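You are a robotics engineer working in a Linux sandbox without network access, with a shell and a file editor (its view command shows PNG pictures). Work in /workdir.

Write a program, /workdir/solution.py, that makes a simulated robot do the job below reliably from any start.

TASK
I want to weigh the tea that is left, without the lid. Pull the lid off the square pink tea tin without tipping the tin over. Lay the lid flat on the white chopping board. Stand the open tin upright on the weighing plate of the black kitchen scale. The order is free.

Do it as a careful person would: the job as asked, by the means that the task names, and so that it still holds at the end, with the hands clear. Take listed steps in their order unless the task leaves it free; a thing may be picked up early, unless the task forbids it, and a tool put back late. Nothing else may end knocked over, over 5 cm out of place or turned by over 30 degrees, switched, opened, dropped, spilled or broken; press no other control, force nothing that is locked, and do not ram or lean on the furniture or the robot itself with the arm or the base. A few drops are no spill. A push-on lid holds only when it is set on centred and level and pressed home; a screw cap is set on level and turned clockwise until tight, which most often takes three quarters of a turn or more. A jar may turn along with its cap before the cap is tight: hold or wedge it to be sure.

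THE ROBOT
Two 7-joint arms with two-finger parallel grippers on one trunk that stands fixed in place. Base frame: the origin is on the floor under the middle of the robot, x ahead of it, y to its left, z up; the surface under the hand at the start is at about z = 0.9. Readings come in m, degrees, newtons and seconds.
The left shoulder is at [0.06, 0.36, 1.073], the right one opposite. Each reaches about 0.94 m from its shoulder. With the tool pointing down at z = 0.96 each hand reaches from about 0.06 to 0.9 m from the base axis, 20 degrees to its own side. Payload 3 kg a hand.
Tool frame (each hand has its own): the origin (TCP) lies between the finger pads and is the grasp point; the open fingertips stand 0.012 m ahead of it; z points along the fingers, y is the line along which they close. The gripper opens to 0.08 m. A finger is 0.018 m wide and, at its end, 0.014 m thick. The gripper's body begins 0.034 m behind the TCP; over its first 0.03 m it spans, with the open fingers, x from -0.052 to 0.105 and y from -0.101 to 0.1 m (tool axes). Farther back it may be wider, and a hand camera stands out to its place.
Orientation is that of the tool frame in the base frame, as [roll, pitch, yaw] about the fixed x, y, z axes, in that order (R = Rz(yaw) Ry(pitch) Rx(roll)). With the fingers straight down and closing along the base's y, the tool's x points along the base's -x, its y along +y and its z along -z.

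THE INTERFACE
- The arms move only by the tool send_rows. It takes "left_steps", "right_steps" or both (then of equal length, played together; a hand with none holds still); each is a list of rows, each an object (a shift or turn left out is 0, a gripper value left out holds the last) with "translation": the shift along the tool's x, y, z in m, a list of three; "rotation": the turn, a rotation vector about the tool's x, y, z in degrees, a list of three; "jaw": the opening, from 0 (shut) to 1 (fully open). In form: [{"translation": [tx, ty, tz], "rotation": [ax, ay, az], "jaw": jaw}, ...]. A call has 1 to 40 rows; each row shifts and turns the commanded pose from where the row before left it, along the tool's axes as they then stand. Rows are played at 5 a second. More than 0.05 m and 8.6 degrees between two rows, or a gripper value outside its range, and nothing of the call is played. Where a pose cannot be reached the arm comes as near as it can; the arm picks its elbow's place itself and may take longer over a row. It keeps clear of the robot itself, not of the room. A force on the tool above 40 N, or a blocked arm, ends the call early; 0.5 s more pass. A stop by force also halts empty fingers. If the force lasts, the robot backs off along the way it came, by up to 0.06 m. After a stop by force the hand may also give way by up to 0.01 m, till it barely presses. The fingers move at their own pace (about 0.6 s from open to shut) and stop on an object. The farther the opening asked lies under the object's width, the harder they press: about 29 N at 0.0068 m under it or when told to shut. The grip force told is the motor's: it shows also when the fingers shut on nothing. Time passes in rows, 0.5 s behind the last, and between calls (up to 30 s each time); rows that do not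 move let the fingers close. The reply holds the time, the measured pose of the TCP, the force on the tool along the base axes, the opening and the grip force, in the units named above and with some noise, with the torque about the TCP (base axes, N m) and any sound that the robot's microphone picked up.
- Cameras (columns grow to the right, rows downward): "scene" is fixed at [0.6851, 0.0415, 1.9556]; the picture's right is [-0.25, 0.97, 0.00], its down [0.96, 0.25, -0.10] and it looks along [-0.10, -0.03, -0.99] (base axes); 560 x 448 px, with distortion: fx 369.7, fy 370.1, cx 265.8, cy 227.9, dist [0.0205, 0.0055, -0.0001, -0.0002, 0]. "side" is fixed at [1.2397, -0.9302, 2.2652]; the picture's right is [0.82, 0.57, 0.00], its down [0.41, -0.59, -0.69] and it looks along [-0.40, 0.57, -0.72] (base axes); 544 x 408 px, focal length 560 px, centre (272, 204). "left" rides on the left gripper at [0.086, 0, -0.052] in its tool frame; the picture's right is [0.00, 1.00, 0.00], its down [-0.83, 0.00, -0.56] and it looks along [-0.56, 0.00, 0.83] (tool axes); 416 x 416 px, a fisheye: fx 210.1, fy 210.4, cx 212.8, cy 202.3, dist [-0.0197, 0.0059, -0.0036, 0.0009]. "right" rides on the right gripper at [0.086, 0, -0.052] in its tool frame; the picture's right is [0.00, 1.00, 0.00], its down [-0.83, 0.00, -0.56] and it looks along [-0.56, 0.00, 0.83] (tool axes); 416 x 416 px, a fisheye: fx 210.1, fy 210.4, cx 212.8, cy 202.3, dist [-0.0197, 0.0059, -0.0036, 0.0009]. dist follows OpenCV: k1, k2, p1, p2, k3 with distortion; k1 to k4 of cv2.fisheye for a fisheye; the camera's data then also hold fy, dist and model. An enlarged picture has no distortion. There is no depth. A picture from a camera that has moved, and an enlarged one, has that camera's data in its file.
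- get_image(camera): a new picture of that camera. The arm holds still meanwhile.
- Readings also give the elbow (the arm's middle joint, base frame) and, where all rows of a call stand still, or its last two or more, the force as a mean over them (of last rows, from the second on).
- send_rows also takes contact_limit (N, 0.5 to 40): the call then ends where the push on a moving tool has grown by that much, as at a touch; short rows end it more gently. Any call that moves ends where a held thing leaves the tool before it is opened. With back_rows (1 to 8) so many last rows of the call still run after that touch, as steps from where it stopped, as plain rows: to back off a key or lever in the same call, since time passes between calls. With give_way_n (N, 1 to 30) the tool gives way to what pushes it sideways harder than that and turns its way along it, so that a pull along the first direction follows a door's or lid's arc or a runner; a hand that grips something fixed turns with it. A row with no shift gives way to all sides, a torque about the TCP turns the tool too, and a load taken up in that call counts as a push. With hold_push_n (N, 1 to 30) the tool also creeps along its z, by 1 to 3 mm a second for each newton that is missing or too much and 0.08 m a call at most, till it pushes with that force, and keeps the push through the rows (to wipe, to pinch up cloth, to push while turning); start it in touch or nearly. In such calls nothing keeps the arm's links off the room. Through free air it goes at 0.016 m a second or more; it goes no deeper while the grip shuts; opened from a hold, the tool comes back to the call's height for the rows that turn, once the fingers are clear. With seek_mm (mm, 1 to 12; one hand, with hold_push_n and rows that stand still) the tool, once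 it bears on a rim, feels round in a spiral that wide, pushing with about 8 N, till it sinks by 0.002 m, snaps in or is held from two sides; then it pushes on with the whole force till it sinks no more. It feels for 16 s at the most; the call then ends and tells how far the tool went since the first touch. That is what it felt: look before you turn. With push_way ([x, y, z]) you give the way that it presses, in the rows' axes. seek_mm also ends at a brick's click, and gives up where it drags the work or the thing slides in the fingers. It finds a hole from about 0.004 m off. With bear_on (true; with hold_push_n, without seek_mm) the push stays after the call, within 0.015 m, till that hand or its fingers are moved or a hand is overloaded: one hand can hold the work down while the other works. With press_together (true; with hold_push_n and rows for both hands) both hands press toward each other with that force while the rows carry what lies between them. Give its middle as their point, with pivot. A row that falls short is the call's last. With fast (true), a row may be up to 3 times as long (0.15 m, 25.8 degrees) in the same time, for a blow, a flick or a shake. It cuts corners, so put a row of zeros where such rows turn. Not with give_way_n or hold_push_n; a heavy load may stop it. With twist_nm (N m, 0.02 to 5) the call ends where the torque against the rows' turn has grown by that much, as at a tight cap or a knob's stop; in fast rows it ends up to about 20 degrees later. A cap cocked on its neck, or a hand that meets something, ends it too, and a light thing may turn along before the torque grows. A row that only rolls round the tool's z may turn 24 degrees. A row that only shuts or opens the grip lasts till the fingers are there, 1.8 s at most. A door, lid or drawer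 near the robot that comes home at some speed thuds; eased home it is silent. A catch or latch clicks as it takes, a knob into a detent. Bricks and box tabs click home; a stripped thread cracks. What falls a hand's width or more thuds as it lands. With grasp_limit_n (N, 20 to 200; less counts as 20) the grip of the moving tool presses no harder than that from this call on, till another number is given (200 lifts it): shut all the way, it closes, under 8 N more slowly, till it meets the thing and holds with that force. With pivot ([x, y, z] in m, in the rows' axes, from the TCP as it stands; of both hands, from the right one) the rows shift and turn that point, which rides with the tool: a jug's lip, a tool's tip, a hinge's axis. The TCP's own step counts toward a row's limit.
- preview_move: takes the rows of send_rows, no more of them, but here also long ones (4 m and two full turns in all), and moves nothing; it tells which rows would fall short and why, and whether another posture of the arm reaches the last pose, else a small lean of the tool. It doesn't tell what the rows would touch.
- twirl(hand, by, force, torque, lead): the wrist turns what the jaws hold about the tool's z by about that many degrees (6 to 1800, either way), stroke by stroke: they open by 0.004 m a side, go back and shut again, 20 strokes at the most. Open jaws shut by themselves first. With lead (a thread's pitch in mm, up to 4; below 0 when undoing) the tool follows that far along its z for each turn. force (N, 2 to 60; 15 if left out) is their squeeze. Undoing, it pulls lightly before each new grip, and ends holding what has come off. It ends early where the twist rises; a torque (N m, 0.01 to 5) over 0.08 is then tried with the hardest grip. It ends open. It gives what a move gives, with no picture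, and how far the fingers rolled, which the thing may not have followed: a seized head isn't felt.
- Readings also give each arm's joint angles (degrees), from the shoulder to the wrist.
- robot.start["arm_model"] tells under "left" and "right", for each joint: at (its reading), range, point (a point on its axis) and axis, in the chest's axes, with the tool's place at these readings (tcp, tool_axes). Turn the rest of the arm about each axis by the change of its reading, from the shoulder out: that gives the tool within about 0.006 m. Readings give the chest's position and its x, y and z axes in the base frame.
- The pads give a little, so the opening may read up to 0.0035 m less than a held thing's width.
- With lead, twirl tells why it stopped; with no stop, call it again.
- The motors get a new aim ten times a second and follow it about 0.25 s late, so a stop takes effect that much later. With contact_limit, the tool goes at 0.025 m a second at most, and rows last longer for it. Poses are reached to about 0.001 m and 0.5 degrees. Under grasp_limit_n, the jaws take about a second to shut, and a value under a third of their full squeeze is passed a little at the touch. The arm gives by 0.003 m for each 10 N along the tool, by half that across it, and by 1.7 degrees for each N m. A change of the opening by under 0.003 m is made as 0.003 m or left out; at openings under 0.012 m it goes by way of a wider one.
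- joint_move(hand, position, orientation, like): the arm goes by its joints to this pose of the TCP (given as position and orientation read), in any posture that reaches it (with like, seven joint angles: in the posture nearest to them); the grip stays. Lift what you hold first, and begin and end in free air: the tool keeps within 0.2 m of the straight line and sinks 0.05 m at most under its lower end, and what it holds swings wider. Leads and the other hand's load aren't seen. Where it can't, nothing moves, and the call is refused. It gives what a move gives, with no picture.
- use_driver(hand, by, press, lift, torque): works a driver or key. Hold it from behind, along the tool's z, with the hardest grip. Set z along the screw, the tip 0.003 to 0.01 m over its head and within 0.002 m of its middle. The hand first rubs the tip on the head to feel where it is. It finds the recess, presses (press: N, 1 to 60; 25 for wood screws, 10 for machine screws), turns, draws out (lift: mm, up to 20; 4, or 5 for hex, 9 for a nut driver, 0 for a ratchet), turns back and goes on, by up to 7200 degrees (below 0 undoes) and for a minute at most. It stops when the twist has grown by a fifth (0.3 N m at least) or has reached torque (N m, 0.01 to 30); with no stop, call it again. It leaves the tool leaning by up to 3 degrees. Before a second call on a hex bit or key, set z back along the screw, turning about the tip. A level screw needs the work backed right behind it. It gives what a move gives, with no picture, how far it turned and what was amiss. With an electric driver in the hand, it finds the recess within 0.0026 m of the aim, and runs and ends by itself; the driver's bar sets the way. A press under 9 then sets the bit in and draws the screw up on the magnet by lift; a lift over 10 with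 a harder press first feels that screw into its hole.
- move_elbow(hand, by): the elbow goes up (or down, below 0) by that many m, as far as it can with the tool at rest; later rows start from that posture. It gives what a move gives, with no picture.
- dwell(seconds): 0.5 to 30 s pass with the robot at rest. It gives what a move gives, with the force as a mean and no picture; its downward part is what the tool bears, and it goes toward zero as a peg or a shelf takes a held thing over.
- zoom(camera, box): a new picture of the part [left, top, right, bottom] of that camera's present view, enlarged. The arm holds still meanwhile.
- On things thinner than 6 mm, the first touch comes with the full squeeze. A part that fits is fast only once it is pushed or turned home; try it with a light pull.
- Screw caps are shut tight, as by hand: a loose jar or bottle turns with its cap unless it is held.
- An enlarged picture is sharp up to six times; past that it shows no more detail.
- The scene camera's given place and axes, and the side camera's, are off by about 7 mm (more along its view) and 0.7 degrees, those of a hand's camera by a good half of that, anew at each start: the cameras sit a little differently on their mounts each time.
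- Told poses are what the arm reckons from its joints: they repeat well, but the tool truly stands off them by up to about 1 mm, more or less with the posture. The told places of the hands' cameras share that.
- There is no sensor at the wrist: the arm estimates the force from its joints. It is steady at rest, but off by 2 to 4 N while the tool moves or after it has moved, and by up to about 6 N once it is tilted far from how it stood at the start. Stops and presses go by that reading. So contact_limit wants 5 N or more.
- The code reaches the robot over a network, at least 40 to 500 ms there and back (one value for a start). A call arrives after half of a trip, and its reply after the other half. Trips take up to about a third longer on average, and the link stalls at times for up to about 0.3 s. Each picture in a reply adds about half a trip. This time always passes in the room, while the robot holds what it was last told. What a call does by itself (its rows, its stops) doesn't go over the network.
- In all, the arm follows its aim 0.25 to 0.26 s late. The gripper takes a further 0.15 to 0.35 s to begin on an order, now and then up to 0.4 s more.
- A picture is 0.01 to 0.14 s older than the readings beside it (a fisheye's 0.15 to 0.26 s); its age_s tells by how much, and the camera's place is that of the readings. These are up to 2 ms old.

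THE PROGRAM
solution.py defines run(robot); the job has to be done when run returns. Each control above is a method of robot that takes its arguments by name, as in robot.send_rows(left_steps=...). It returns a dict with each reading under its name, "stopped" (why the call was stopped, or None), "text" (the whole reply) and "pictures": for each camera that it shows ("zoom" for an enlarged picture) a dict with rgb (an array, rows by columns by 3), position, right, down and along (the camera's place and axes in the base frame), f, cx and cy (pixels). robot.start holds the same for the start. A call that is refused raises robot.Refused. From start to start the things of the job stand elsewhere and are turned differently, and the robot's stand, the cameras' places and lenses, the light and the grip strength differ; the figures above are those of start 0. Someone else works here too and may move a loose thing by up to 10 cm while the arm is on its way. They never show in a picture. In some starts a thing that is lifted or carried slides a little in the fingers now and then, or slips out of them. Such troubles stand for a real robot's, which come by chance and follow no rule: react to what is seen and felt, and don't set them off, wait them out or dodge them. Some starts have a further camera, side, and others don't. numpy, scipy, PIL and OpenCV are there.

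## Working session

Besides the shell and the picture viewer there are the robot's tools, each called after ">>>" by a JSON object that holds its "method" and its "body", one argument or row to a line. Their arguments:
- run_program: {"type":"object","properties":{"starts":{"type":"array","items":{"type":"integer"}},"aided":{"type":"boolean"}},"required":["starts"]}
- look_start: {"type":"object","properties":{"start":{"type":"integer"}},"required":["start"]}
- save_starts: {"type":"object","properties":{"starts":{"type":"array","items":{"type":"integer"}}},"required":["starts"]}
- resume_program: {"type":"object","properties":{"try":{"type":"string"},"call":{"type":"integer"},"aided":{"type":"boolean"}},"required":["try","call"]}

Start 0 reads:
time_s: 0.0
left_position: [0.5059, 0.1328, 1.172]
left_orientation: [-180.0, 0.0, -179.9]
left_force: [0.0, 0.0, 0.0]
left_moment: [0.0, 0.0, 0.0]
left_grip_width: 0.0799
left_finger_force: 0.1
left_joint angles: [20.6, -11.1, 5.8, 116.1, 1.1, 75.0, 26.1]
left_elbow: [0.075, 0.345, 1.399]
right_position: [0.5638, -0.2741, 1.2186]
right_orientation: [180.0, 0.0, -180.0]
right_force: [0.0, 0.0, 0.0]
right_moment: [0.0, 0.0, 0.0]
right_grip_width: 0.0799
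right_finger_force: 0.0
right_joint angles: [5.4, -9.1, 3.9, 107.2, 0.6, 81.9, 9.2]
right_elbow: [0.0901, -0.351, 1.3979]
chest position: [0.0001, 0.0, 1.073]
chest axes: [[1.0, 0.0, 0.0], [0.0, 1.0, 0.0], [0.0, 0.0, 1.0]]
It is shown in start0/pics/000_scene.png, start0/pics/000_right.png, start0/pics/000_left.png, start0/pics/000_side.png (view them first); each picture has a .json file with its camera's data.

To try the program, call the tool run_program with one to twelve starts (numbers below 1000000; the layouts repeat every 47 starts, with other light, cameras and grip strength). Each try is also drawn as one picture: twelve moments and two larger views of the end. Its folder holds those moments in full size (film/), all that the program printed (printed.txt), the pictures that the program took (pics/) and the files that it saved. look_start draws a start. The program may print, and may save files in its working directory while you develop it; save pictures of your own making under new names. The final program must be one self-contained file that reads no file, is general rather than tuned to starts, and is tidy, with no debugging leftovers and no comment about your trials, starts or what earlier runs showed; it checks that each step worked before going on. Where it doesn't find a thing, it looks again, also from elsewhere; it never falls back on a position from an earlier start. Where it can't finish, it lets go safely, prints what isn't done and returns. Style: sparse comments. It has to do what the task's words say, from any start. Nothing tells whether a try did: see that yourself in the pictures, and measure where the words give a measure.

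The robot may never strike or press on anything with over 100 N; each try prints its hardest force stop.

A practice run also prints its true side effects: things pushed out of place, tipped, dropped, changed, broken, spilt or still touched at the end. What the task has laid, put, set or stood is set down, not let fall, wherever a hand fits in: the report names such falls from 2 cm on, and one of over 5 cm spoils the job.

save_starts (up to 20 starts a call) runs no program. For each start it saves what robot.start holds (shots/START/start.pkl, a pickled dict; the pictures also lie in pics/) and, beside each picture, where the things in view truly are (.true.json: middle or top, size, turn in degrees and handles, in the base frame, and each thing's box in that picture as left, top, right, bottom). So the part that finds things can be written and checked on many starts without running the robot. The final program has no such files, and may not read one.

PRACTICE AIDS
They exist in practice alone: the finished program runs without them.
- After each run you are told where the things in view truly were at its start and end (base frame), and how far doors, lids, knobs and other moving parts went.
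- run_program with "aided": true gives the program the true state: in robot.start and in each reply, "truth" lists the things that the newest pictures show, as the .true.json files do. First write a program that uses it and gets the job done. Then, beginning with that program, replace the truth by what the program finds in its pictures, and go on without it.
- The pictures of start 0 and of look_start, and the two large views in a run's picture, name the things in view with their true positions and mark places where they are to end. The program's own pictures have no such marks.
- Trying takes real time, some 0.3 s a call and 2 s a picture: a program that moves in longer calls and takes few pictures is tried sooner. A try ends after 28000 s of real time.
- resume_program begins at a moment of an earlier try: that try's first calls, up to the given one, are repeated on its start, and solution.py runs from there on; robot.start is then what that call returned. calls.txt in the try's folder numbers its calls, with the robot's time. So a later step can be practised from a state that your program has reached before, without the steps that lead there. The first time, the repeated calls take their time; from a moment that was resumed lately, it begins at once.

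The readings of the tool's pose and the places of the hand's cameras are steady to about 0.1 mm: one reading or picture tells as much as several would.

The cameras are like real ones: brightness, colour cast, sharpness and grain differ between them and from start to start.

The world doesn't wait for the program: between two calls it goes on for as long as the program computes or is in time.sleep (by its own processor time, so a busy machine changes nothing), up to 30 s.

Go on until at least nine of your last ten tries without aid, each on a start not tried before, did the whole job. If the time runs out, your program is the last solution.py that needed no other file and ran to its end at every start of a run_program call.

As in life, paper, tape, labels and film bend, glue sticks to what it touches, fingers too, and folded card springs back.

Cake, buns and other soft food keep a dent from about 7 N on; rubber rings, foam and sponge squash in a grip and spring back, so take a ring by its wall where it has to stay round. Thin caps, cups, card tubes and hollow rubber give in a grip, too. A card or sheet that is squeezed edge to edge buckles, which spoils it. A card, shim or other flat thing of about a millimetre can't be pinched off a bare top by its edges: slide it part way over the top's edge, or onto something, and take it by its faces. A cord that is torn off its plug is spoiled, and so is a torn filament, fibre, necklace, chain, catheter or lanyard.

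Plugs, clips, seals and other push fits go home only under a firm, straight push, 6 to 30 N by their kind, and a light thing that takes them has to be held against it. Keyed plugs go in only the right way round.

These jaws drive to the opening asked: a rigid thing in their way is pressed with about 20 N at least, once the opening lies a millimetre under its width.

```bash
cd /workdir; ls -laR . | head -50; cat start0/pics/*.json; nproc; python3 -c "import cv2, scipy, numpy; print(cv2.__version__, scipy.__version__, numpy.__version__)"; pip list 2>/dev/null
```

```text
.:
total 16
drwxr-xr-x  4 agent agent 4096 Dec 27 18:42 .
drwxr-xr-x 22 root  root  4096 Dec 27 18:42 ..
drwxr-xr-x  2 agent agent 4096 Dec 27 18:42 pics
drwxr-xr-x  3 agent agent 4096 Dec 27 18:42 start0

./pics:
total 8
drwxr-xr-x 2 agent agent 4096 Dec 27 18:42 .
drwxr-xr-x 4 agent agent 4096 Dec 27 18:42 ..

./start0:
total 12
drwxr-xr-x 3 agent agent 4096 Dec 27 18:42 .
drwxr-xr-x 4 agent agent 4096 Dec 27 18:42 ..
drwxr-xr-x 2 agent agent 4096 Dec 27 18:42 pics

./start0/pics:
total 1396
drwxr-xr-x 2 agent agent   4096 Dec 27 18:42 .
drwxr-xr-x 3 agent agent   4096 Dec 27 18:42 ..
-rw-r--r-- 1 agent agent    272 Jan  1  1970 000_left.json
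-rw-r--r-- 1 agent agent 253419 Jan  1  1970 000_left.png
-rw-r--r-- 1 agent agent    274 Jan  1  1970 000_right.json
-rw-r--r-- 1 agent agent 310861 Jan  1  1970 000_right.png
-rw-r--r-- 1 agent agent    277 Jan  1  1970 000_scene.json
-rw-r--r-- 1 agent agent 440843 Jan  1  1970 000_scene.png
-rw-r--r-- 1 agent agent    196 Jan  1  1970 000_side.json
-rw-r--r-- 1 agent agent 395815 Jan  1  1970 000_side.png
{"position": [0.4199, 0.1332, 1.224], "right": [-0.0005, 1.0, 0.0012], "down": [0.8267, -0.0002, 0.5627], "along": [0.5627, 0.0012, -0.8267], "f": 210.1, "cx": 212.8, "cy": 202.3, "fy": 210.4, "dist": [-0.0197, 0.0059, -0.0036, 0.0009], "model": "fisheye", "age_s": 0.175}{"position": [0.4767, -0.2735, 1.2708], "right": [0.0005, 1.0, 0.0001], "down": [0.8266, -0.0005, 0.5629], "along": [0.5629, -0.0001, -0.8266], "f": 210.1, "cx": 212.8, "cy": 202.3, "fy": 210.4, "dist": [-0.0197, 0.0059, -0.0036, 0.0009], "model": "fisheye", "age_s": 0.192}{"position": [0.6851, 0.0415, 1.9556], "right": [-0.2531, 0.9674, 0.0], "down": [0.9622, 0.2517, -0.1036], "along": [-0.1002, -0.0262, -0.9946], "f": 369.7, "cx": 265.8, "cy": 227.9, "fy": 370.1, "dist": [0.0205, 0.0055, -0.0001, -0.0002, 0], "model": "radial", "age_s": 0.047}{"position": [1.2397, -0.9302, 2.2652], "right": [0.8228, 0.5684, 0.0], "down": [0.4087, -0.5915, -0.695], "along": [-0.3951, 0.5718, -0.719], "f": 560.5, "cx": 272.0, "cy": 204.0, "age_s": 0.024}2
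4.12.0 1.16.1 2.3.5
```

View /workdir/start0/pics/000_scene.png

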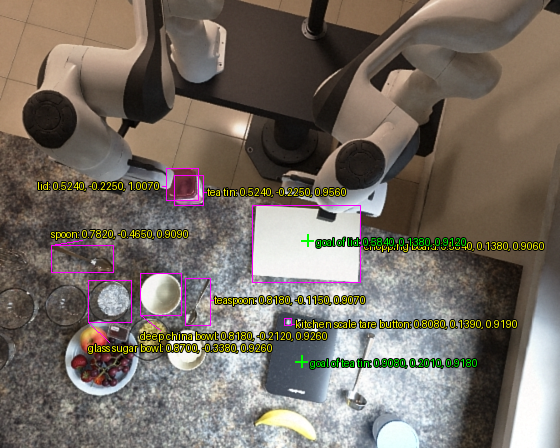

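View /workdir/start0/pics/000_side.png

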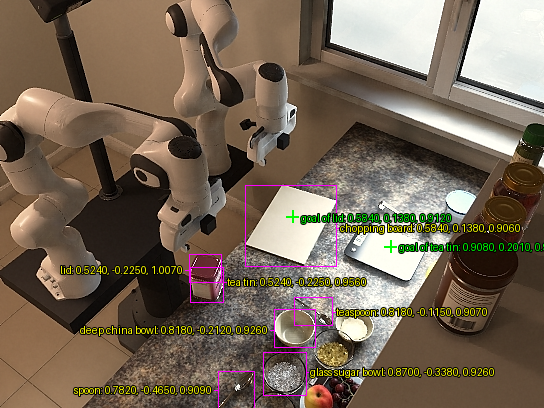

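View /workdir/start0/pics/000_left.png

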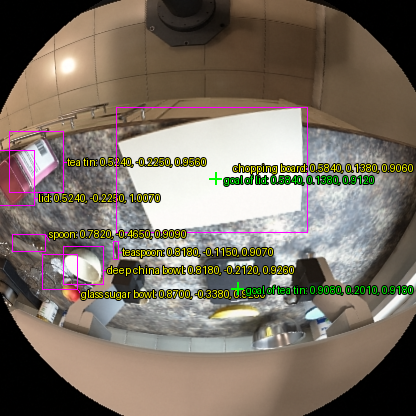

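View /workdir/start0/pics/000_right.png

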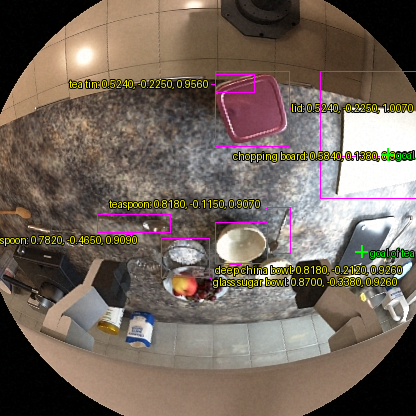

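>>> {"method": "save_starts", "body": {
  "starts": [0,1,2,3,4,5,6,7,8,9,10,11,12,13,14,15,16,17,18,19]
}}

```text
shots/0: start.pkl, pics/000_scene.true.json, pics/000_right.true.json, pics/000_left.true.json, pics/000_side.true.json
shots/1: start.pkl, pics/000_scene.true.json, pics/000_right.true.json, pics/000_left.true.json, pics/000_side.true.json
shots/2: start.pkl, pics/000_scene.true.json, pics/000_right.true.json, pics/000_left.true.json, pics/000_side.true.json
shots/3: start.pkl, pics/000_scene.true.json, pics/000_right.true.json, pics/000_left.true.json, pics/000_side.true.json
shots/4: start.pkl, pics/000_scene.true.json, pics/000_right.true.json, pics/000_left.true.json, pics/000_side.true.json
shots/5: start.pkl, pics/000_scene.true.json, pics/000_right.true.json, pics/000_left.true.json, pics/000_side.true.json
shots/6: start.pkl, pics/000_scene.true.json, pics/000_right.true.json, pics/000_left.true.json, pics/000_side.true.json
shots/7: start.pkl, pics/000_scene.true.json, pics/000_right.true.json, pics/000_left.true.json, pics/000_side.true.json
shots/8: start.pkl, pics/000_scene.true.json, pics/000_right.true.json, pics/000_left.true.json, pics/000_side.true.json
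shots/9: start.pkl, pics/000_scene.true.json, pics/000_right.true.json, pics/000_left.true.json, pics/000_side.true.json
shots/10: start.pkl, pics/000_scene.true.json, pics/000_right.true.json, pics/000_left.true.json, pics/000_side.true.json
shots/11: start.pkl, pics/000_scene.true.json, pics/000_right.true.json, pics/000_left.true.json, pics/000_side.true.json
shots/12: start.pkl, pics/000_scene.true.json, pics/000_right.true.json, pics/000_left.true.json, pics/000_side.true.json
shots/13: start.pkl, pics/000_scene.true.json, pics/000_right.true.json, pics/000_left.true.json, pics/000_side.true.json
shots/14: start.pkl, pics/000_scene.true.json, pics/000_right.true.json, pics/000_left.true.json, pics/000_side.true.json
shots/15: start.pkl, pics/000_scene.true.json, pics/000_right.true.json, pics/000_left.true.json, pics/000_side.true.json
shots/16: start.pkl, pics/000_scene.true.json, pics/000_right.true.json, pics/000_left.true.json, pics/000_side.true.json
shots/17: start.pkl, pics/000_scene.true.json, pics/000_right.true.json, pics/000_left.true.json, pics/000_side.true.json
shots/18: start.pkl, pics/000_scene.true.json, pics/000_right.true.json, pics/000_left.true.json, pics/000_side.true.json
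shots/19: start.pkl, pics/000_scene.true.json, pics/000_right.true.json, pics/000_left.true.json, pics/000_side.true.json
```

```bash
cd /workdir; ls shots/0 shots/0/pics; cat shots/0/pics/000_scene.true.json; echo; python3 -c "
import pickle
d=pickle.load(open('shots/0/start.pkl','rb'))
for k,v in d.items():
    if k=='pictures':
        for c,p in v.items(): print(c,{a:(b if a!='rgb' else b.shape) for a,b in p.items()})
    else: print(k,':',v)
"
```

```text
shots/0:
pics
start.pkl

shots/0/pics:
000_left.json
000_left.png
000_left.true.json
000_right.json
000_right.png
000_right.true.json
000_scene.json
000_scene.png
000_scene.true.json
000_side.json
000_side.png
000_side.true.json
{"time_s": 0.0, "things": [{"name": "tea tin", "centre": [0.524, -0.225, 0.956], "size": [0.074, 0.074, 0.113], "yaw": 109.0, "tilt": 0, "foot_top_z": [0.9, 1.013], "box": [174, 175, 203, 205]}, {"name": "lid", "centre": [0.524, -0.225, 1.007], "size": [0.082, 0.082, 0.018], "yaw": 109.0, "tilt": 0, "foot_top_z": [0.998, 1.016], "box": [166, 168, 198, 200]}, {"name": "chopping board", "top": [0.584, 0.138, 0.912], "size": [0.24, 0.16], "yaw": -79.0}, {"name": "kitchen scale pan", "top": [0.908, 0.201, 0.918], "size": [0.146, 0.14], "yaw": -86.0}, {"name": "chopping board", "centre": [0.584, 0.138, 0.906], "size": [0.3, 0.2, 0.012], "yaw": -79.0, "tilt": 0, "foot_top_z": [0.9, 0.912], "box": [252, 205, 360, 282]}, {"name": "kitchen scale tare button", "centre": [0.808, 0.139, 0.919], "handles": [[0.808, 0.139, 0.921]], "moves": "slides", "axis": [0.0, 0.0, -1.0], "now": -0.0, "shut_open": [0.0, 0.002], "box": [284, 318, 291, 325]}, {"name": "deep china bowl", "centre": [0.818, -0.212, 0.926], "size": [0.11, 0.108, 0.051], "yaw": -90.0, "tilt": 0, "foot_top_z": [0.9, 0.951], "box": [140, 273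, 181, 315]}, {"name": "spoon", "centre": [0.782, -0.465, 0.909], "size": [0.189, 0.039, 0.018], "yaw": 85.0, "tilt": 0, "foot_top_z": [0.9, 0.918], "handles": [[0.78, -0.491, 0.908]], "box": [51, 245, 113, 272]}, {"name": "glass sugar bowl", "centre": [0.87, -0.338, 0.926], "size": [0.111, 0.109, 0.053], "yaw": -90.0, "tilt": 0, "foot_top_z": [0.9, 0.953], "box": [88, 280, 131, 322]}, {"name": "teaspoon", "centre": [0.818, -0.115, 0.907], "size": [0.14, 0.029, 0.014], "yaw": -10.0, "tilt": 0, "foot_top_z": [0.9, 0.914], "handles": [[0.799, -0.112, 0.907]], "box": [185, 278, 210, 325]}]}
stopped : None
text : time_s: 0.0
left_position: [0.5059, 0.1328, 1.172]
left_orientation: [-180.0, 0.0, -179.9]
left_force: [0.0, 0.0, 0.0]
left_moment: [0.0, 0.0, 0.0]
left_grip_width: 0.0799
left_finger_force: 0.1
left_joint angles: [20.6, -11.1, 5.8, 116.1, 1.1, 75.0, 26.1]
left_elbow: [0.075, 0.345, 1.399]
right_position: [0.5638, -0.2741, 1.2186]
right_orientation: [180.0, 0.0, -180.0]
right_force: [0.0, 0.0, 0.0]
right_moment: [0.0, 0.0, 0.0]
right_grip_width: 0.0799
right_finger_force: 0.0
right_joint angles: [5.4, -9.1, 3.9, 107.2, 0.6, 81.9, 9.2]
right_elbow: [0.0901, -0.351, 1.3979]
chest position: [0.0001, 0.0, 1.073]
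chest axes: [[1.0, 0.0, 0.0], [0.0, 1.0, 0.0], [0.0, 0.0, 1.0]]
time_s : 0.0
left_position : [0.5059, 0.1328, 1.172]
left_orientation : [-180.0, 0.0, -179.9]
left_force : [0.0, 0.0, 0.0]
left_moment : [0.0, 0.0, 0.0]
left_grip_width : 0.0799
left_finger_force : 0.1
left_joint angles : [20.6, -11.1, 5.8, 116.1, 1.1, 75.0, 26.1]
left_elbow : [0.075, 0.345, 1.399]
right_position : [0.5638, -0.2741, 1.2186]
right_orientation : [180.0, 0.0, -180.0]
right_force : [0.0, 0.0, 0.0]
right_moment : [0.0, 0.0, 0.0]
right_grip_width : 0.0799
right_finger_force : 0.0
right_joint angles : [5.4, -9.1, 3.9, 107.2, 0.6, 81.9, 9.2]
right_elbow : [0.0901, -0.351, 1.3979]
chest position : [0.0001, 0.0, 1.073]
chest axes : [[1.0, 0.0, 0.0], [0.0, 1.0, 0.0], [0.0, 0.0, 1.0]]
scene {'position': array([0.6851, 0.0415, 1.9556]), 'right': array([-0.2531,  0.9674,  0.    ]), 'down': array([ 0.9622,  0.2517, -0.1036]), 'along': array([-0.1002, -0.0262, -0.9946]), 'f': 369.7, 'cx': 265.8, 'cy': 227.9, 'fy': 370.1, 'dist': array([ 0.0205,  0.0055, -0.0001, -0.0002,  0.    ]), 'model': 'radial', 'age_s': 0.047, 'rgb': (448, 560, 3)}
right {'position': array([ 0.4767, -0.2735,  1.2708]), 'right': array([5.e-04, 1.e+00, 1.e-04]), 'down': array([ 8.266e-01, -5.000e-04,  5.629e-01]), 'along': array([ 5.629e-01, -1.000e-04, -8.266e-01]), 'f': 210.1, 'cx': 212.8, 'cy': 202.3, 'fy': 210.4, 'dist': array([-0.0197,  0.0059, -0.0036,  0.0009]), 'model': 'fisheye', 'age_s': 0.192, 'rgb': (416, 416, 3)}
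left {'position': array([0.4199, 0.1332, 1.224 ]), 'right': array([-5.0e-04,  1.0e+00,  1.2e-03]), 'down': array([ 8.267e-01, -2.000e-04,  5.627e-01]), 'along': array([ 0.5627,  0.0012, -0.8267]), 'f': 210.1, 'cx': 212.8, 'cy': 202.3, 'fy': 210.4, 'dist': array([-0.0197,  0.0059, -0.0036,  0.0009]), 'model': 'fisheye', 'age_s': 0.175, 'rgb': (416, 416, 3)}
side {'position': array([ 1.2397, -0.9302,  2.2652]), 'right': array([0.8228, 0.5684, 0.    ]), 'down': array([ 0.4087, -0.5915, -0.695 ]), 'along': array([-0.3951,  0.5718, -0.719 ]), 'f': 560.5, 'cx': 272.0, 'cy': 204.0, 'age_s': 0.024, 'rgb': (408, 544, 3)}
arm_model : {'left': {'at': [20.63, -11.12, 5.84, 116.08, 1.13, 75.04, 26.13], 'range': [[-164.0, 164.0], [-99.0, 99.0], [-164.0, 164.0], [6.0, 174.0], [-164.0, 164.0], [-33.0, 179.0], [-209.0, 119.0]], 'point': [[0.06, 0.36, 0.0], [0.06, 0.36, 0.0], [0.003, 0.3815, 0.3101], [0.0754, 0.3452, 0.3259], [0.427, 0.1714, 0.3061], [0.427, 0.1714, 0.3061], [0.506, 0.1328, 0.199]], 'axis': [[0.0, 0.0, -1.0], [0.3524, 0.9359, 0.0], [0.1805, -0.068, -0.9812], [0.444, 0.8958, 0.0196], [-0.8677, 0.4244, 0.259], [0.4395, 0.8983, 0.0005], [0.0006, -0.0008, 1.0]], 'slides': [False, False, False, False, False, False, False], 'tcp': [0.5059, 0.1329, 0.099], 'tool_axes': [[-1.0, -0.0011, 0.0006], [-0.0011, 1.0, 0.0008], [-0.0006, 0.0008, -1.0]]}, 'right': {'at': [5.37, -9.15, 3.94, 107.22, 0.64, 81.92, 9.16], 'range': [[-164.0, 164.0], [-99.0, 99.0], [-164.0, 164.0], [6.0, 174.0], [-164.0, 164.0], [-33.0, 179.0], [-209.0, 119.0]], 'point': [[0.06, -0.36, 0.0], [0.06, -0.36, 0.0], [0.01, -0.3647, 0.312], [0.0903, -0.3515, 0.3251], [0.477, -0.2881, 0.3527], [0.477, -0.2881, 0.3527], [0.5638, -0.2741, 0.2456]], 'axis': [[0.0, 0.0, 1.0], [-0.0935, 0.9956, 0.0], [-0.1583, -0.0149, 0.9873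], [-0.1609, 0.9869, -0.0109], [0.9774, 0.1577, -0.1408], [-0.1593, 0.9872, 0.0001], [-0.0002, 0.0, -1.0]], 'slides': [False, False, False, False, False, False, False], 'tcp': [0.5638, -0.2741, 0.1456], 'tool_axes': [[-1.0, -0.0001, 0.0002], [-0.0001, 1.0, 0.0], [-0.0002, 0.0, -1.0]]}}
```

```bash
cd /workdir; mkdir -p dev; cat > dev/summ.py <<'E'
import pickle,json,glob,sys,os
for s in sorted(int(x) for x in os.listdir('shots')):
    d=pickle.load(open(f'shots/{s}/start.pkl','rb'))
    th={}
    for f in glob.glob(f'shots/{s}/pics/*.true.json'):
        for t in json.load(open(f))['things']:
            th[t['name']+('_top' if 'top' in t else '')]=t
    g=lambda n:th.get(n,{})
    print(s,list(d['pictures']),'L',d['left_position'],'R',d['right_position'],'chest',d['chest position'], 'cam',d['pictures']['scene']['position'])
    for n in th:
        t=th[n]
        if any(k in n for k in ('tin','lid','board','scale')): print('    ',n,t.get('centre',t.get('top')),t.get('size'),t.get('yaw'),t.get('foot_top_z',''))
    print('    others',[n for n in th if not any(k in n for k in ('tea tin','lid','board','scale'))])
E
python3 dev/summ.py
cat > dev/mont.py <<'E'
import sys,cv2,numpy as np,pickle
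cam=sys.argv[1]; out=sys.argv[2]; ss=[int(x) for x in sys.argv[3:]]
ims=[]
for s in ss:
    d=pickle.load(open(f'shots/{s}/start.pkl','rb'))
    if cam not in d['pictures']: continue
    im=d['pictures'][cam]['rgb'][:,:,::-1].copy()
    im=cv2.resize(im,(560,448)) if cam in('scene','side') else cv2.resize(im,(448,448))
    cv2.putText(im,str(s),(5,25),0,0.9,(0,255,255),2); ims.append(im)
while len(ims)%3: ims.append(ims[0]*0)
cv2.imwrite(out,np.vstack([np.hstack(ims[i:i+3]) for i in range(0,len(ims),3)]))
E
python3 dev/mont.py scene dev/m1.png 0 1 2 3 4 5 6 7 8; python3 dev/mont.py scene dev/m2.png 9 10 11 12 13 14 15 16 17
```

```text
0 ['scene', 'right', 'left', 'side'] L [0.5059, 0.1328, 1.172] R [0.5638, -0.2741, 1.2186] chest [0.0001, 0.0, 1.073] cam [0.6851 0.0415 1.9556]
     tea tin [0.524, -0.225, 0.956] [0.074, 0.074, 0.113] 109.0 [0.9, 1.013]
     lid [0.524, -0.225, 1.007] [0.082, 0.082, 0.018] 109.0 [0.998, 1.016]
     chopping board_top [0.584, 0.138, 0.912] [0.24, 0.16] -79.0 
     kitchen scale pan_top [0.908, 0.201, 0.918] [0.146, 0.14] -86.0 
     chopping board [0.584, 0.138, 0.906] [0.3, 0.2, 0.012] -79.0 [0.9, 0.912]
     kitchen scale tare button [0.808, 0.139, 0.919] None None 
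    others ['deep china bowl', 'spoon', 'glass sugar bowl', 'teaspoon']
1 ['scene', 'right', 'left', 'side'] L [0.5835, 0.0536, 1.2262] R [0.3969, -0.3374, 1.1868] chest [0.0001, 0.0001, 1.073] cam [ 0.5217 -0.1787  1.9214]
     tea tin [0.601, -0.33, 0.956] [0.074, 0.074, 0.113] 136.0 [0.9, 1.013]
     lid [0.601, -0.33, 1.007] [0.082, 0.082, 0.018] 136.0 [0.998, 1.016]
     chopping board_top [0.538, 0.115, 0.912] [0.24, 0.16] -96.0 
     kitchen scale pan_top [0.858, 0.151, 0.918] [0.146, 0.14] -86.0 
     chopping board [0.538, 0.115, 0.906] [0.3, 0.2, 0.012] -96.0 [0.9, 0.912]
     kitchen scale tare button [0.758, 0.089, 0.919] None None 
     kitchen scale [0.84, 0.15, 0.909] [0.17, 0.22, 0.018] -86.0 [0.9, 0.918]
    others ['teaspoon']
2 ['scene', 'right', 'left', 'side'] L [0.5458, 0.0111, 1.254] R [0.4274, -0.3996, 1.1966] chest [-0.0, 0.0001, 1.0729] cam [ 0.5289 -0.1799  2.3078]
     tea tin [0.489, -0.397, 0.956] [0.074, 0.074, 0.113] -89.0 [0.9, 1.013]
     lid [0.489, -0.397, 1.007] [0.082, 0.082, 0.018] -89.0 [0.998, 1.016]
     chopping board_top [0.481, 0.091, 0.912] [0.24, 0.16] 101.0 
     kitchen scale pan_top [0.808, 0.201, 0.918] [0.146, 0.14] -86.0 
     chopping board [0.481, 0.091, 0.906] [0.3, 0.2, 0.012] 101.0 [0.9, 0.912]
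     kitchen scale tare button [0.708, 0.139, 0.919] None None 
    others ['spoon', 'teaspoon', 'deep china bowl', 'glass sugar bowl']
3 ['scene', 'right', 'left', 'side'] L [0.5774, 0.1082, 1.2366] R [0.4841, -0.3039, 1.2036] chest [-0.0002, 0.0, 1.0729] cam [ 0.5317 -0.0338  1.921 ]
     tea tin [0.555, -0.27, 0.956] [0.074, 0.074, 0.113] -103.0 [0.9, 1.013]
     lid [0.555, -0.27, 1.007] [0.082, 0.082, 0.018] -103.0 [0.998, 1.016]
     chopping board_top [0.542, 0.09, 0.912] [0.24, 0.16] -103.0 
     kitchen scale pan_top [0.858, 0.201, 0.918] [0.146, 0.14] -86.0 
     chopping board [0.542, 0.09, 0.906] [0.3, 0.2, 0.012] -103.0 [0.9, 0.912]
     kitchen scale tare button [0.758, 0.139, 0.919] None None 
     kitchen scale [0.84, 0.2, 0.909] [0.17, 0.22, 0.018] -86.0 [0.9, 0.918]
    others ['deep china bowl', 'spoon', 'glass sugar bowl']
4 ['scene', 'right', 'left', 'side'] L [0.6143, 0.2293, 1.2201] R [0.5407, -0.2579, 1.1661] chest [-0.0, -0.0001, 1.0731] cam [0.5453 0.1557 1.8714]
     tea tin [0.564, -0.144, 0.956] [0.074, 0.074, 0.113] -169.0 [0.9, 1.013]
     lid [0.564, -0.144, 1.007] [0.082, 0.082, 0.018] -169.0 [0.998, 1.016]
     chopping board_top [0.58, 0.07, 0.912] [0.24, 0.16] -90.0 
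     kitchen scale pan_top [0.858, 0.151, 0.918] [0.146, 0.14] -86.0 
     chopping board [0.58, 0.07, 0.906] [0.3, 0.2, 0.012] -90.0 [0.9, 0.912]
     kitchen scale tare button [0.758, 0.089, 0.919] None None 
     kitchen scale [0.84, 0.15, 0.909] [0.17, 0.22, 0.018] -86.0 [0.9, 0.918]
     saffron box lid [0.897, -0.349, 0.93] [0.054, 0.036, 0.006] -92.0 [0.921, 0.939]
    others ['deep china bowl', 'teaspoon', 'glass sugar bowl', 'spoon', 'ladle', 'smoked glass bowl', 'saffron box', 'cream china bowl']
5 ['scene', 'right', 'left', 'side'] L [0.5018, 0.1935, 1.2186] R [0.4673, -0.2955, 1.2276] chest [-0.0001, 0.0001, 1.073] cam [ 0.506  -0.1282  1.9037]
     tea tin [0.591, -0.179, 0.956] [0.074, 0.074, 0.113] -144.0 [0.9, 1.013]
     lid [0.591, -0.179, 1.007] [0.082, 0.082, 0.018] -144.0 [0.998, 1.016]
     chopping board_top [0.515, 0.067, 0.912] [0.24, 0.16] 86.0 
     kitchen scale pan_top [0.808, 0.251, 0.918] [0.146, 0.14] -86.0 
     chopping board [0.515, 0.067, 0.906] [0.3, 0.2, 0.012] 86.0 [0.9, 0.912]
     kitchen scale tare button [0.708, 0.189, 0.919] None None 
     kitchen scale [0.79, 0.25, 0.909] [0.17, 0.22, 0.018] -86.0 [0.9, 0.918]
    others ['spoon', 'deep china bowl', 'glass sugar bowl']
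6 ['scene', 'right', 'left', 'side'] L [0.5388, 0.2159, 1.1856] R [0.4852, -0.1787, 1.2315] chest [0.0001, 0.0, 1.0731] cam [0.9413 0.1409 1.9331]
     tea tin [0.522, -0.172, 0.956] [0.074, 0.074, 0.113] 94.0 [0.9, 1.013]
     lid [0.522, -0.172, 1.007] [0.082, 0.082, 0.018] 94.0 [0.998, 1.016]
     chopping board_top [0.568, 0.334, 0.912] [0.24, 0.16] -102.0 
     kitchen scale pan_top [0.858, 0.201, 0.918] [0.146, 0.14] -86.0 
     chopping board [0.568, 0.334, 0.906] [0.3, 0.2, 0.012] -102.0 [0.9, 0.912]
     kitchen scale tare button [0.758, 0.139, 0.919] None None 
     kitchen scale [0.84, 0.2, 0.909] [0.17, 0.22, 0.018] -86.0 [0.9, 0.918]
    others ['deep china bowl', 'ladle']
7 ['scene', 'right', 'left', 'side'] L [0.5651, 0.0578, 1.2333] R [0.5038, -0.3581, 1.2282] chest [-0.0001, -0.0, 1.0731] cam [ 0.805  -0.0141  1.9464]
     tea tin [0.614, -0.409, 0.956] [0.074, 0.074, 0.113] -122.0 [0.9, 1.013]
     lid [0.614, -0.409, 1.007] [0.082, 0.082, 0.018] -122.0 [0.998, 1.016]
     chopping board_top [0.556, 0.117, 0.912] [0.24, 0.16] -89.0 
     kitchen scale pan_top [0.858, 0.201, 0.918] [0.146, 0.14] -86.0 
     chopping board [0.556, 0.117, 0.906] [0.3, 0.2, 0.012] -89.0 [0.9, 0.912]
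     kitchen scale tare button [0.758, 0.139, 0.919] None None 
     kitchen scale [0.84, 0.2, 0.909] [0.17, 0.22, 0.018] -86.0 [0.9, 0.918]
    others ['spoon', 'deep china bowl', 'teaspoon', 'glass sugar bowl']
8 ['scene', 'right', 'left', 'side'] L [0.5314, 0.1099, 1.1793] R [0.454, -0.3984, 1.2106] chest [-0.0001, 0.0002, 1.0729] cam [0.4373 0.2667 2.2501]
     tea tin [0.61, -0.373, 0.956] [0.074, 0.074, 0.113] -152.0 [0.9, 1.013]
     lid [0.61, -0.373, 1.007] [0.082, 0.082, 0.018] -152.0 [0.998, 1.016]
     chopping board_top [0.609, 0.155, 0.912] [0.24, 0.16] -71.0 
     kitchen scale pan_top [0.908, 0.151, 0.918] [0.146, 0.14] -86.0 
     chopping board [0.609, 0.155, 0.906] [0.3, 0.2, 0.012] -71.0 [0.9, 0.912]
     kitchen scale tare button [0.808, 0.089, 0.919] None None 
     kitchen scale [0.89, 0.15, 0.909] [0.17, 0.22, 0.018] -86.0 [0.9, 0.918]
    others []
9 ['scene', 'right', 'left', 'side'] L [0.5742, 0.2431, 1.1533] R [0.4866, -0.2572, 1.2347] chest [-0.0001, -0.0, 1.073] cam [4.2840e-01 1.5000e-03 1.9165e+00]
     tea tin [0.44, -0.16, 0.956] [0.074, 0.074, 0.113] 154.0 [0.9, 1.013]
     lid [0.44, -0.16, 1.007] [0.082, 0.082, 0.018] 154.0 [0.998, 1.016]
     chopping board_top [0.53, 0.07, 0.912] [0.24, 0.16] -90.0 
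     kitchen scale pan_top [0.808, 0.151, 0.918] [0.146, 0.14] -86.0 
     chopping board [0.53, 0.07, 0.906] [0.3, 0.2, 0.012] -90.0 [0.9, 0.912]
     kitchen scale tare button [0.708, 0.089, 0.919] None None 
     kitchen scale [0.79, 0.15, 0.909] [0.17, 0.22, 0.018] -86.0 [0.9, 0.918]
     food tub lid [0.92, 0.425, 0.97] [0.106, 0.106, 0.007] -90.0 [0.966, 0.973]
    others ['ladle', 'deep china bowl', 'teaspoon', 'glass sugar bowl', 'spoon']
10 ['scene', 'right', 'left', 'side'] L [0.5244, 0.0346, 1.1499] R [0.4339, -0.3936, 1.1703] chest [-0.0002, -0.0002, 1.073] cam [0.7743 0.1446 1.8935]
     tea tin [0.545, -0.406, 0.956] [0.074, 0.074, 0.113] 47.0 [0.9, 1.013]
     lid [0.545, -0.406, 1.007] [0.082, 0.082, 0.018] 47.0 [0.998, 1.016]
     chopping board_top [0.58, 0.07, 0.912] [0.24, 0.16] -90.0 
     kitchen scale pan_top [0.858, 0.151, 0.918] [0.146, 0.14] -86.0 
     chopping board [0.58, 0.07, 0.906] [0.3, 0.2, 0.012] -90.0 [0.9, 0.912]
     kitchen scale tare button [0.758, 0.089, 0.919] None None 
     kitchen scale [0.84, 0.15, 0.909] [0.17, 0.22, 0.018] -86.0 [0.9, 0.918]
    others ['spoon', 'teaspoon', 'deep china bowl']
11 ['scene', 'right', 'left', 'side'] L [0.4764, 0.0923, 1.1729] R [0.4152, -0.36, 1.1552] chest [-0.0, 0.0001, 1.0732] cam [0.5781 0.12   1.9026]
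     tea tin [0.638, -0.41, 0.956] [0.074, 0.074, 0.113] -157.0 [0.9, 1.013]
     lid [0.638, -0.41, 1.007] [0.082, 0.082, 0.018] -157.0 [0.998, 1.016]
     chopping board_top [0.628, 0.052, 0.912] [0.24, 0.16] -94.0 
     kitchen scale pan_top [0.908, 0.151, 0.918] [0.146, 0.14] -86.0 
     chopping board [0.628, 0.052, 0.906] [0.3, 0.2, 0.012] -94.0 [0.9, 0.912]
     kitchen scale tare button [0.808, 0.089, 0.919] None None 
    others []
12 ['scene', 'right', 'left', 'side'] L [0.5723, 0.3436, 1.2242] R [0.551, -0.2705, 1.216] chest [-0.0001, 0.0001, 1.0731] cam [0.4374 0.0253 1.9334]
     tea tin [0.559, -0.112, 0.956] [0.074, 0.074, 0.113] -61.0 [0.9, 1.013]
     lid [0.559, -0.112, 1.007] [0.082, 0.082, 0.018] -61.0 [0.998, 1.016]
     chopping board_top [0.553, 0.262, 0.912] [0.24, 0.16] -67.0 
     kitchen scale pan_top [0.858, 0.201, 0.918] [0.146, 0.14] -86.0 
     chopping board [0.553, 0.262, 0.906] [0.3, 0.2, 0.012] -67.0 [0.9, 0.912]
     kitchen scale tare button [0.758, 0.139, 0.919] None None 
     kitchen scale [0.84, 0.2, 0.909] [0.17, 0.22, 0.018] -86.0 [0.9, 0.918]
     saffron box lid [0.897, -0.299, 0.93] [0.054, 0.036, 0.006] -92.0 [0.921, 0.939]
    others ['deep china bowl', 'spoon', 'glass sugar bowl', 'teaspoon', 'ladle']
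13 ['scene', 'right', 'left', 'side'] L [0.4746, 0.1003, 1.2265] R [0.4676, -0.2964, 1.1806] chest [-0.0002, -0.0001, 1.0731] cam [0.8226 0.1323 1.886 ]
     tea tin [0.516, -0.227, 0.956] [0.074, 0.074, 0.113] 22.0 [0.9, 1.013]
     lid [0.516, -0.227, 1.007] [0.082, 0.082, 0.018] 22.0 [0.998, 1.016]
     chopping board_top [0.496, 0.196, 0.912] [0.24, 0.16] -72.0 
     kitchen scale pan_top [0.808, 0.201, 0.918] [0.146, 0.14] -86.0 
     chopping board [0.496, 0.196, 0.906] [0.3, 0.2, 0.012] -72.0 [0.9, 0.912]
     kitchen scale tare button [0.708, 0.139, 0.919] None None 
    others ['deep china bowl', 'spoon', 'glass sugar bowl', 'teaspoon', 'fluted glass bowl']
14 ['scene', 'right', 'left', 'side'] L [0.5227, 0.0835, 1.1919] R [0.5238, -0.3607, 1.1646] chest [0.0001, 0.0, 1.0732] cam [ 0.9752 -0.0664  1.902 ]
     tea tin [0.625, -0.424, 0.956] [0.074, 0.074, 0.113] 143.0 [0.9, 1.013]
     lid [0.625, -0.424, 1.007] [0.082, 0.082, 0.018] 143.0 [0.998, 1.016]
     chopping board_top [0.543, 0.113, 0.912] [0.24, 0.16] 111.0 
     kitchen scale pan_top [0.858, 0.201, 0.918] [0.146, 0.14] -86.0 
     chopping board [0.543, 0.113, 0.906] [0.3, 0.2, 0.012] 111.0 [0.9, 0.912]
     kitchen scale tare button [0.758, 0.139, 0.919] None None 
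     kitchen scale [0.84, 0.2, 0.909] [0.17, 0.22, 0.018] -86.0 [0.9, 0.918]
     saffron box lid [0.897, -0.299, 0.93] [0.054, 0.036, 0.006] -92.0 [0.921, 0.939]
    others ['spoon', 'deep china bowl', 'glass sugar bowl', 'fluted glass bowl', 'top counter drawer', 'teaspoon', 'saffron box']
15 ['scene', 'right', 'left', 'side'] L [0.517, 0.1985, 1.1858] R [0.5012, -0.2849, 1.1785] chest [-0.0, 0.0, 1.0731] cam [0.7702 0.2154 1.8561]
     tea tin [0.613, -0.238, 0.956] [0.074, 0.074, 0.113] 173.0 [0.9, 1.013]
     lid [0.613, -0.238, 1.007] [0.082, 0.082, 0.018] 173.0 [0.998, 1.016]
     chopping board_top [0.578, 0.13, 0.912] [0.24, 0.16] -95.0 
     kitchen scale pan_top [0.858, 0.201, 0.918] [0.146, 0.14] -86.0 
     chopping board [0.578, 0.13, 0.906] [0.3, 0.2, 0.012] -95.0 [0.9, 0.912]
     kitchen scale tare button [0.758, 0.139, 0.919] None None 
     kitchen scale [0.84, 0.2, 0.909] [0.17, 0.22, 0.018] -86.0 [0.9, 0.918]
    others ['deep china bowl', 'spoon', 'glass sugar bowl', 'teaspoon']
16 ['scene', 'right', 'left', 'side'] L [0.541, 0.123, 1.1593] R [0.4498, -0.3159, 1.2148] chest [0.0, 0.0001, 1.0731] cam [0.6541 0.4005 2.2314]
     tea tin [0.462, -0.353, 0.956] [0.074, 0.074, 0.113] 44.0 [0.9, 1.013]
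     lid [0.462, -0.353, 1.007] [0.082, 0.082, 0.018] 44.0 [0.998, 1.016]
     chopping board_top [0.539, 0.192, 0.912] [0.24, 0.16] -86.0 
     kitchen scale pan_top [0.808, 0.201, 0.918] [0.146, 0.14] -86.0 
     chopping board [0.539, 0.192, 0.906] [0.3, 0.2, 0.012] -85.0 [0.9, 0.912]
     kitchen scale tare button [0.708, 0.139, 0.919] None None 
     kitchen scale [0.79, 0.2, 0.909] [0.17, 0.22, 0.018] -86.0 [0.9, 0.918]
    others ['teaspoon', 'spoon', 'deep china bowl', 'glass sugar bowl', 'ladle']
17 ['scene', 'right', 'left', 'side'] L [0.5514, 0.1373, 1.1463] R [0.5036, -0.2667, 1.1826] chest [-0.0001, -0.0001, 1.073] cam [ 0.451  -0.0352  1.8909]
     tea tin [0.55, -0.207, 0.956] [0.074, 0.074, 0.113] -127.0 [0.9, 1.013]
     lid [0.55, -0.207, 1.007] [0.082, 0.082, 0.018] -127.0 [0.998, 1.016]
     chopping board_top [0.535, 0.094, 0.912] [0.24, 0.16] 92.0 
     kitchen scale pan_top [0.858, 0.151, 0.918] [0.146, 0.14] -86.0 
     chopping board [0.535, 0.094, 0.906] [0.3, 0.2, 0.012] 92.0 [0.9, 0.912]
     kitchen scale tare button [0.758, 0.089, 0.919] None None 
     kitchen scale [0.84, 0.15, 0.909] [0.17, 0.22, 0.018] -86.0 [0.9, 0.918]
    others ['deep china bowl', 'teaspoon', 'spoon', 'ladle', 'glass sugar bowl']
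18 ['scene', 'right', 'left', 'side'] L [0.4728, 0.2048, 1.1778] R [0.5447, -0.2037, 1.1777] chest [-0.0, -0.0002, 1.073] cam [0.54   0.1444 1.9024]
     tea tin [0.595, -0.152, 0.956] [0.074, 0.074, 0.113] -167.0 [0.9, 1.013]
     lid [0.595, -0.152, 1.007] [0.082, 0.082, 0.018] -167.0 [0.998, 1.016]
     chopping board_top [0.592, 0.122, 0.912] [0.24, 0.16] -79.0 
     kitchen scale pan_top [0.908, 0.201, 0.918] [0.146, 0.14] -86.0 
     chopping board [0.592, 0.122, 0.906] [0.3, 0.2, 0.012] -79.0 [0.9, 0.912]
     kitchen scale tare button [0.808, 0.139, 0.919] None None 
    others ['deep china bowl', 'teaspoon', 'spoon', 'glass sugar bowl']
19 ['scene', 'right', 'left', 'side'] L [0.4905, 0.1741, 1.1938] R [0.6118, -0.2654, 1.1464] chest [-0.0002, 0.0001, 1.073] cam [ 0.3973 -0.0916  1.8852]
     tea tin [0.526, -0.116, 0.956] [0.074, 0.074, 0.113] -30.0 [0.9, 1.013]
     lid [0.526, -0.116, 1.007] [0.082, 0.082, 0.018] -30.0 [0.998, 1.016]
     chopping board_top [0.59, 0.218, 0.912] [0.24, 0.16] -98.0 
     kitchen scale pan_top [0.858, 0.251, 0.918] [0.146, 0.14] -86.0 
     chopping board [0.59, 0.218, 0.906] [0.3, 0.2, 0.012] -98.0 [0.9, 0.912]
     saffron box lid [0.897, -0.249, 0.93] [0.054, 0.036, 0.006] -92.0 [0.921, 0.939]
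     kitchen scale tare button [0.758, 0.189, 0.919] None None 
    others ['deep china bowl', 'spoon', 'glass sugar bowl', 'fluted glass bowl', 'teaspoon', 'saffron box', 'smoked glass bowl', 'apple', 'grape']
```

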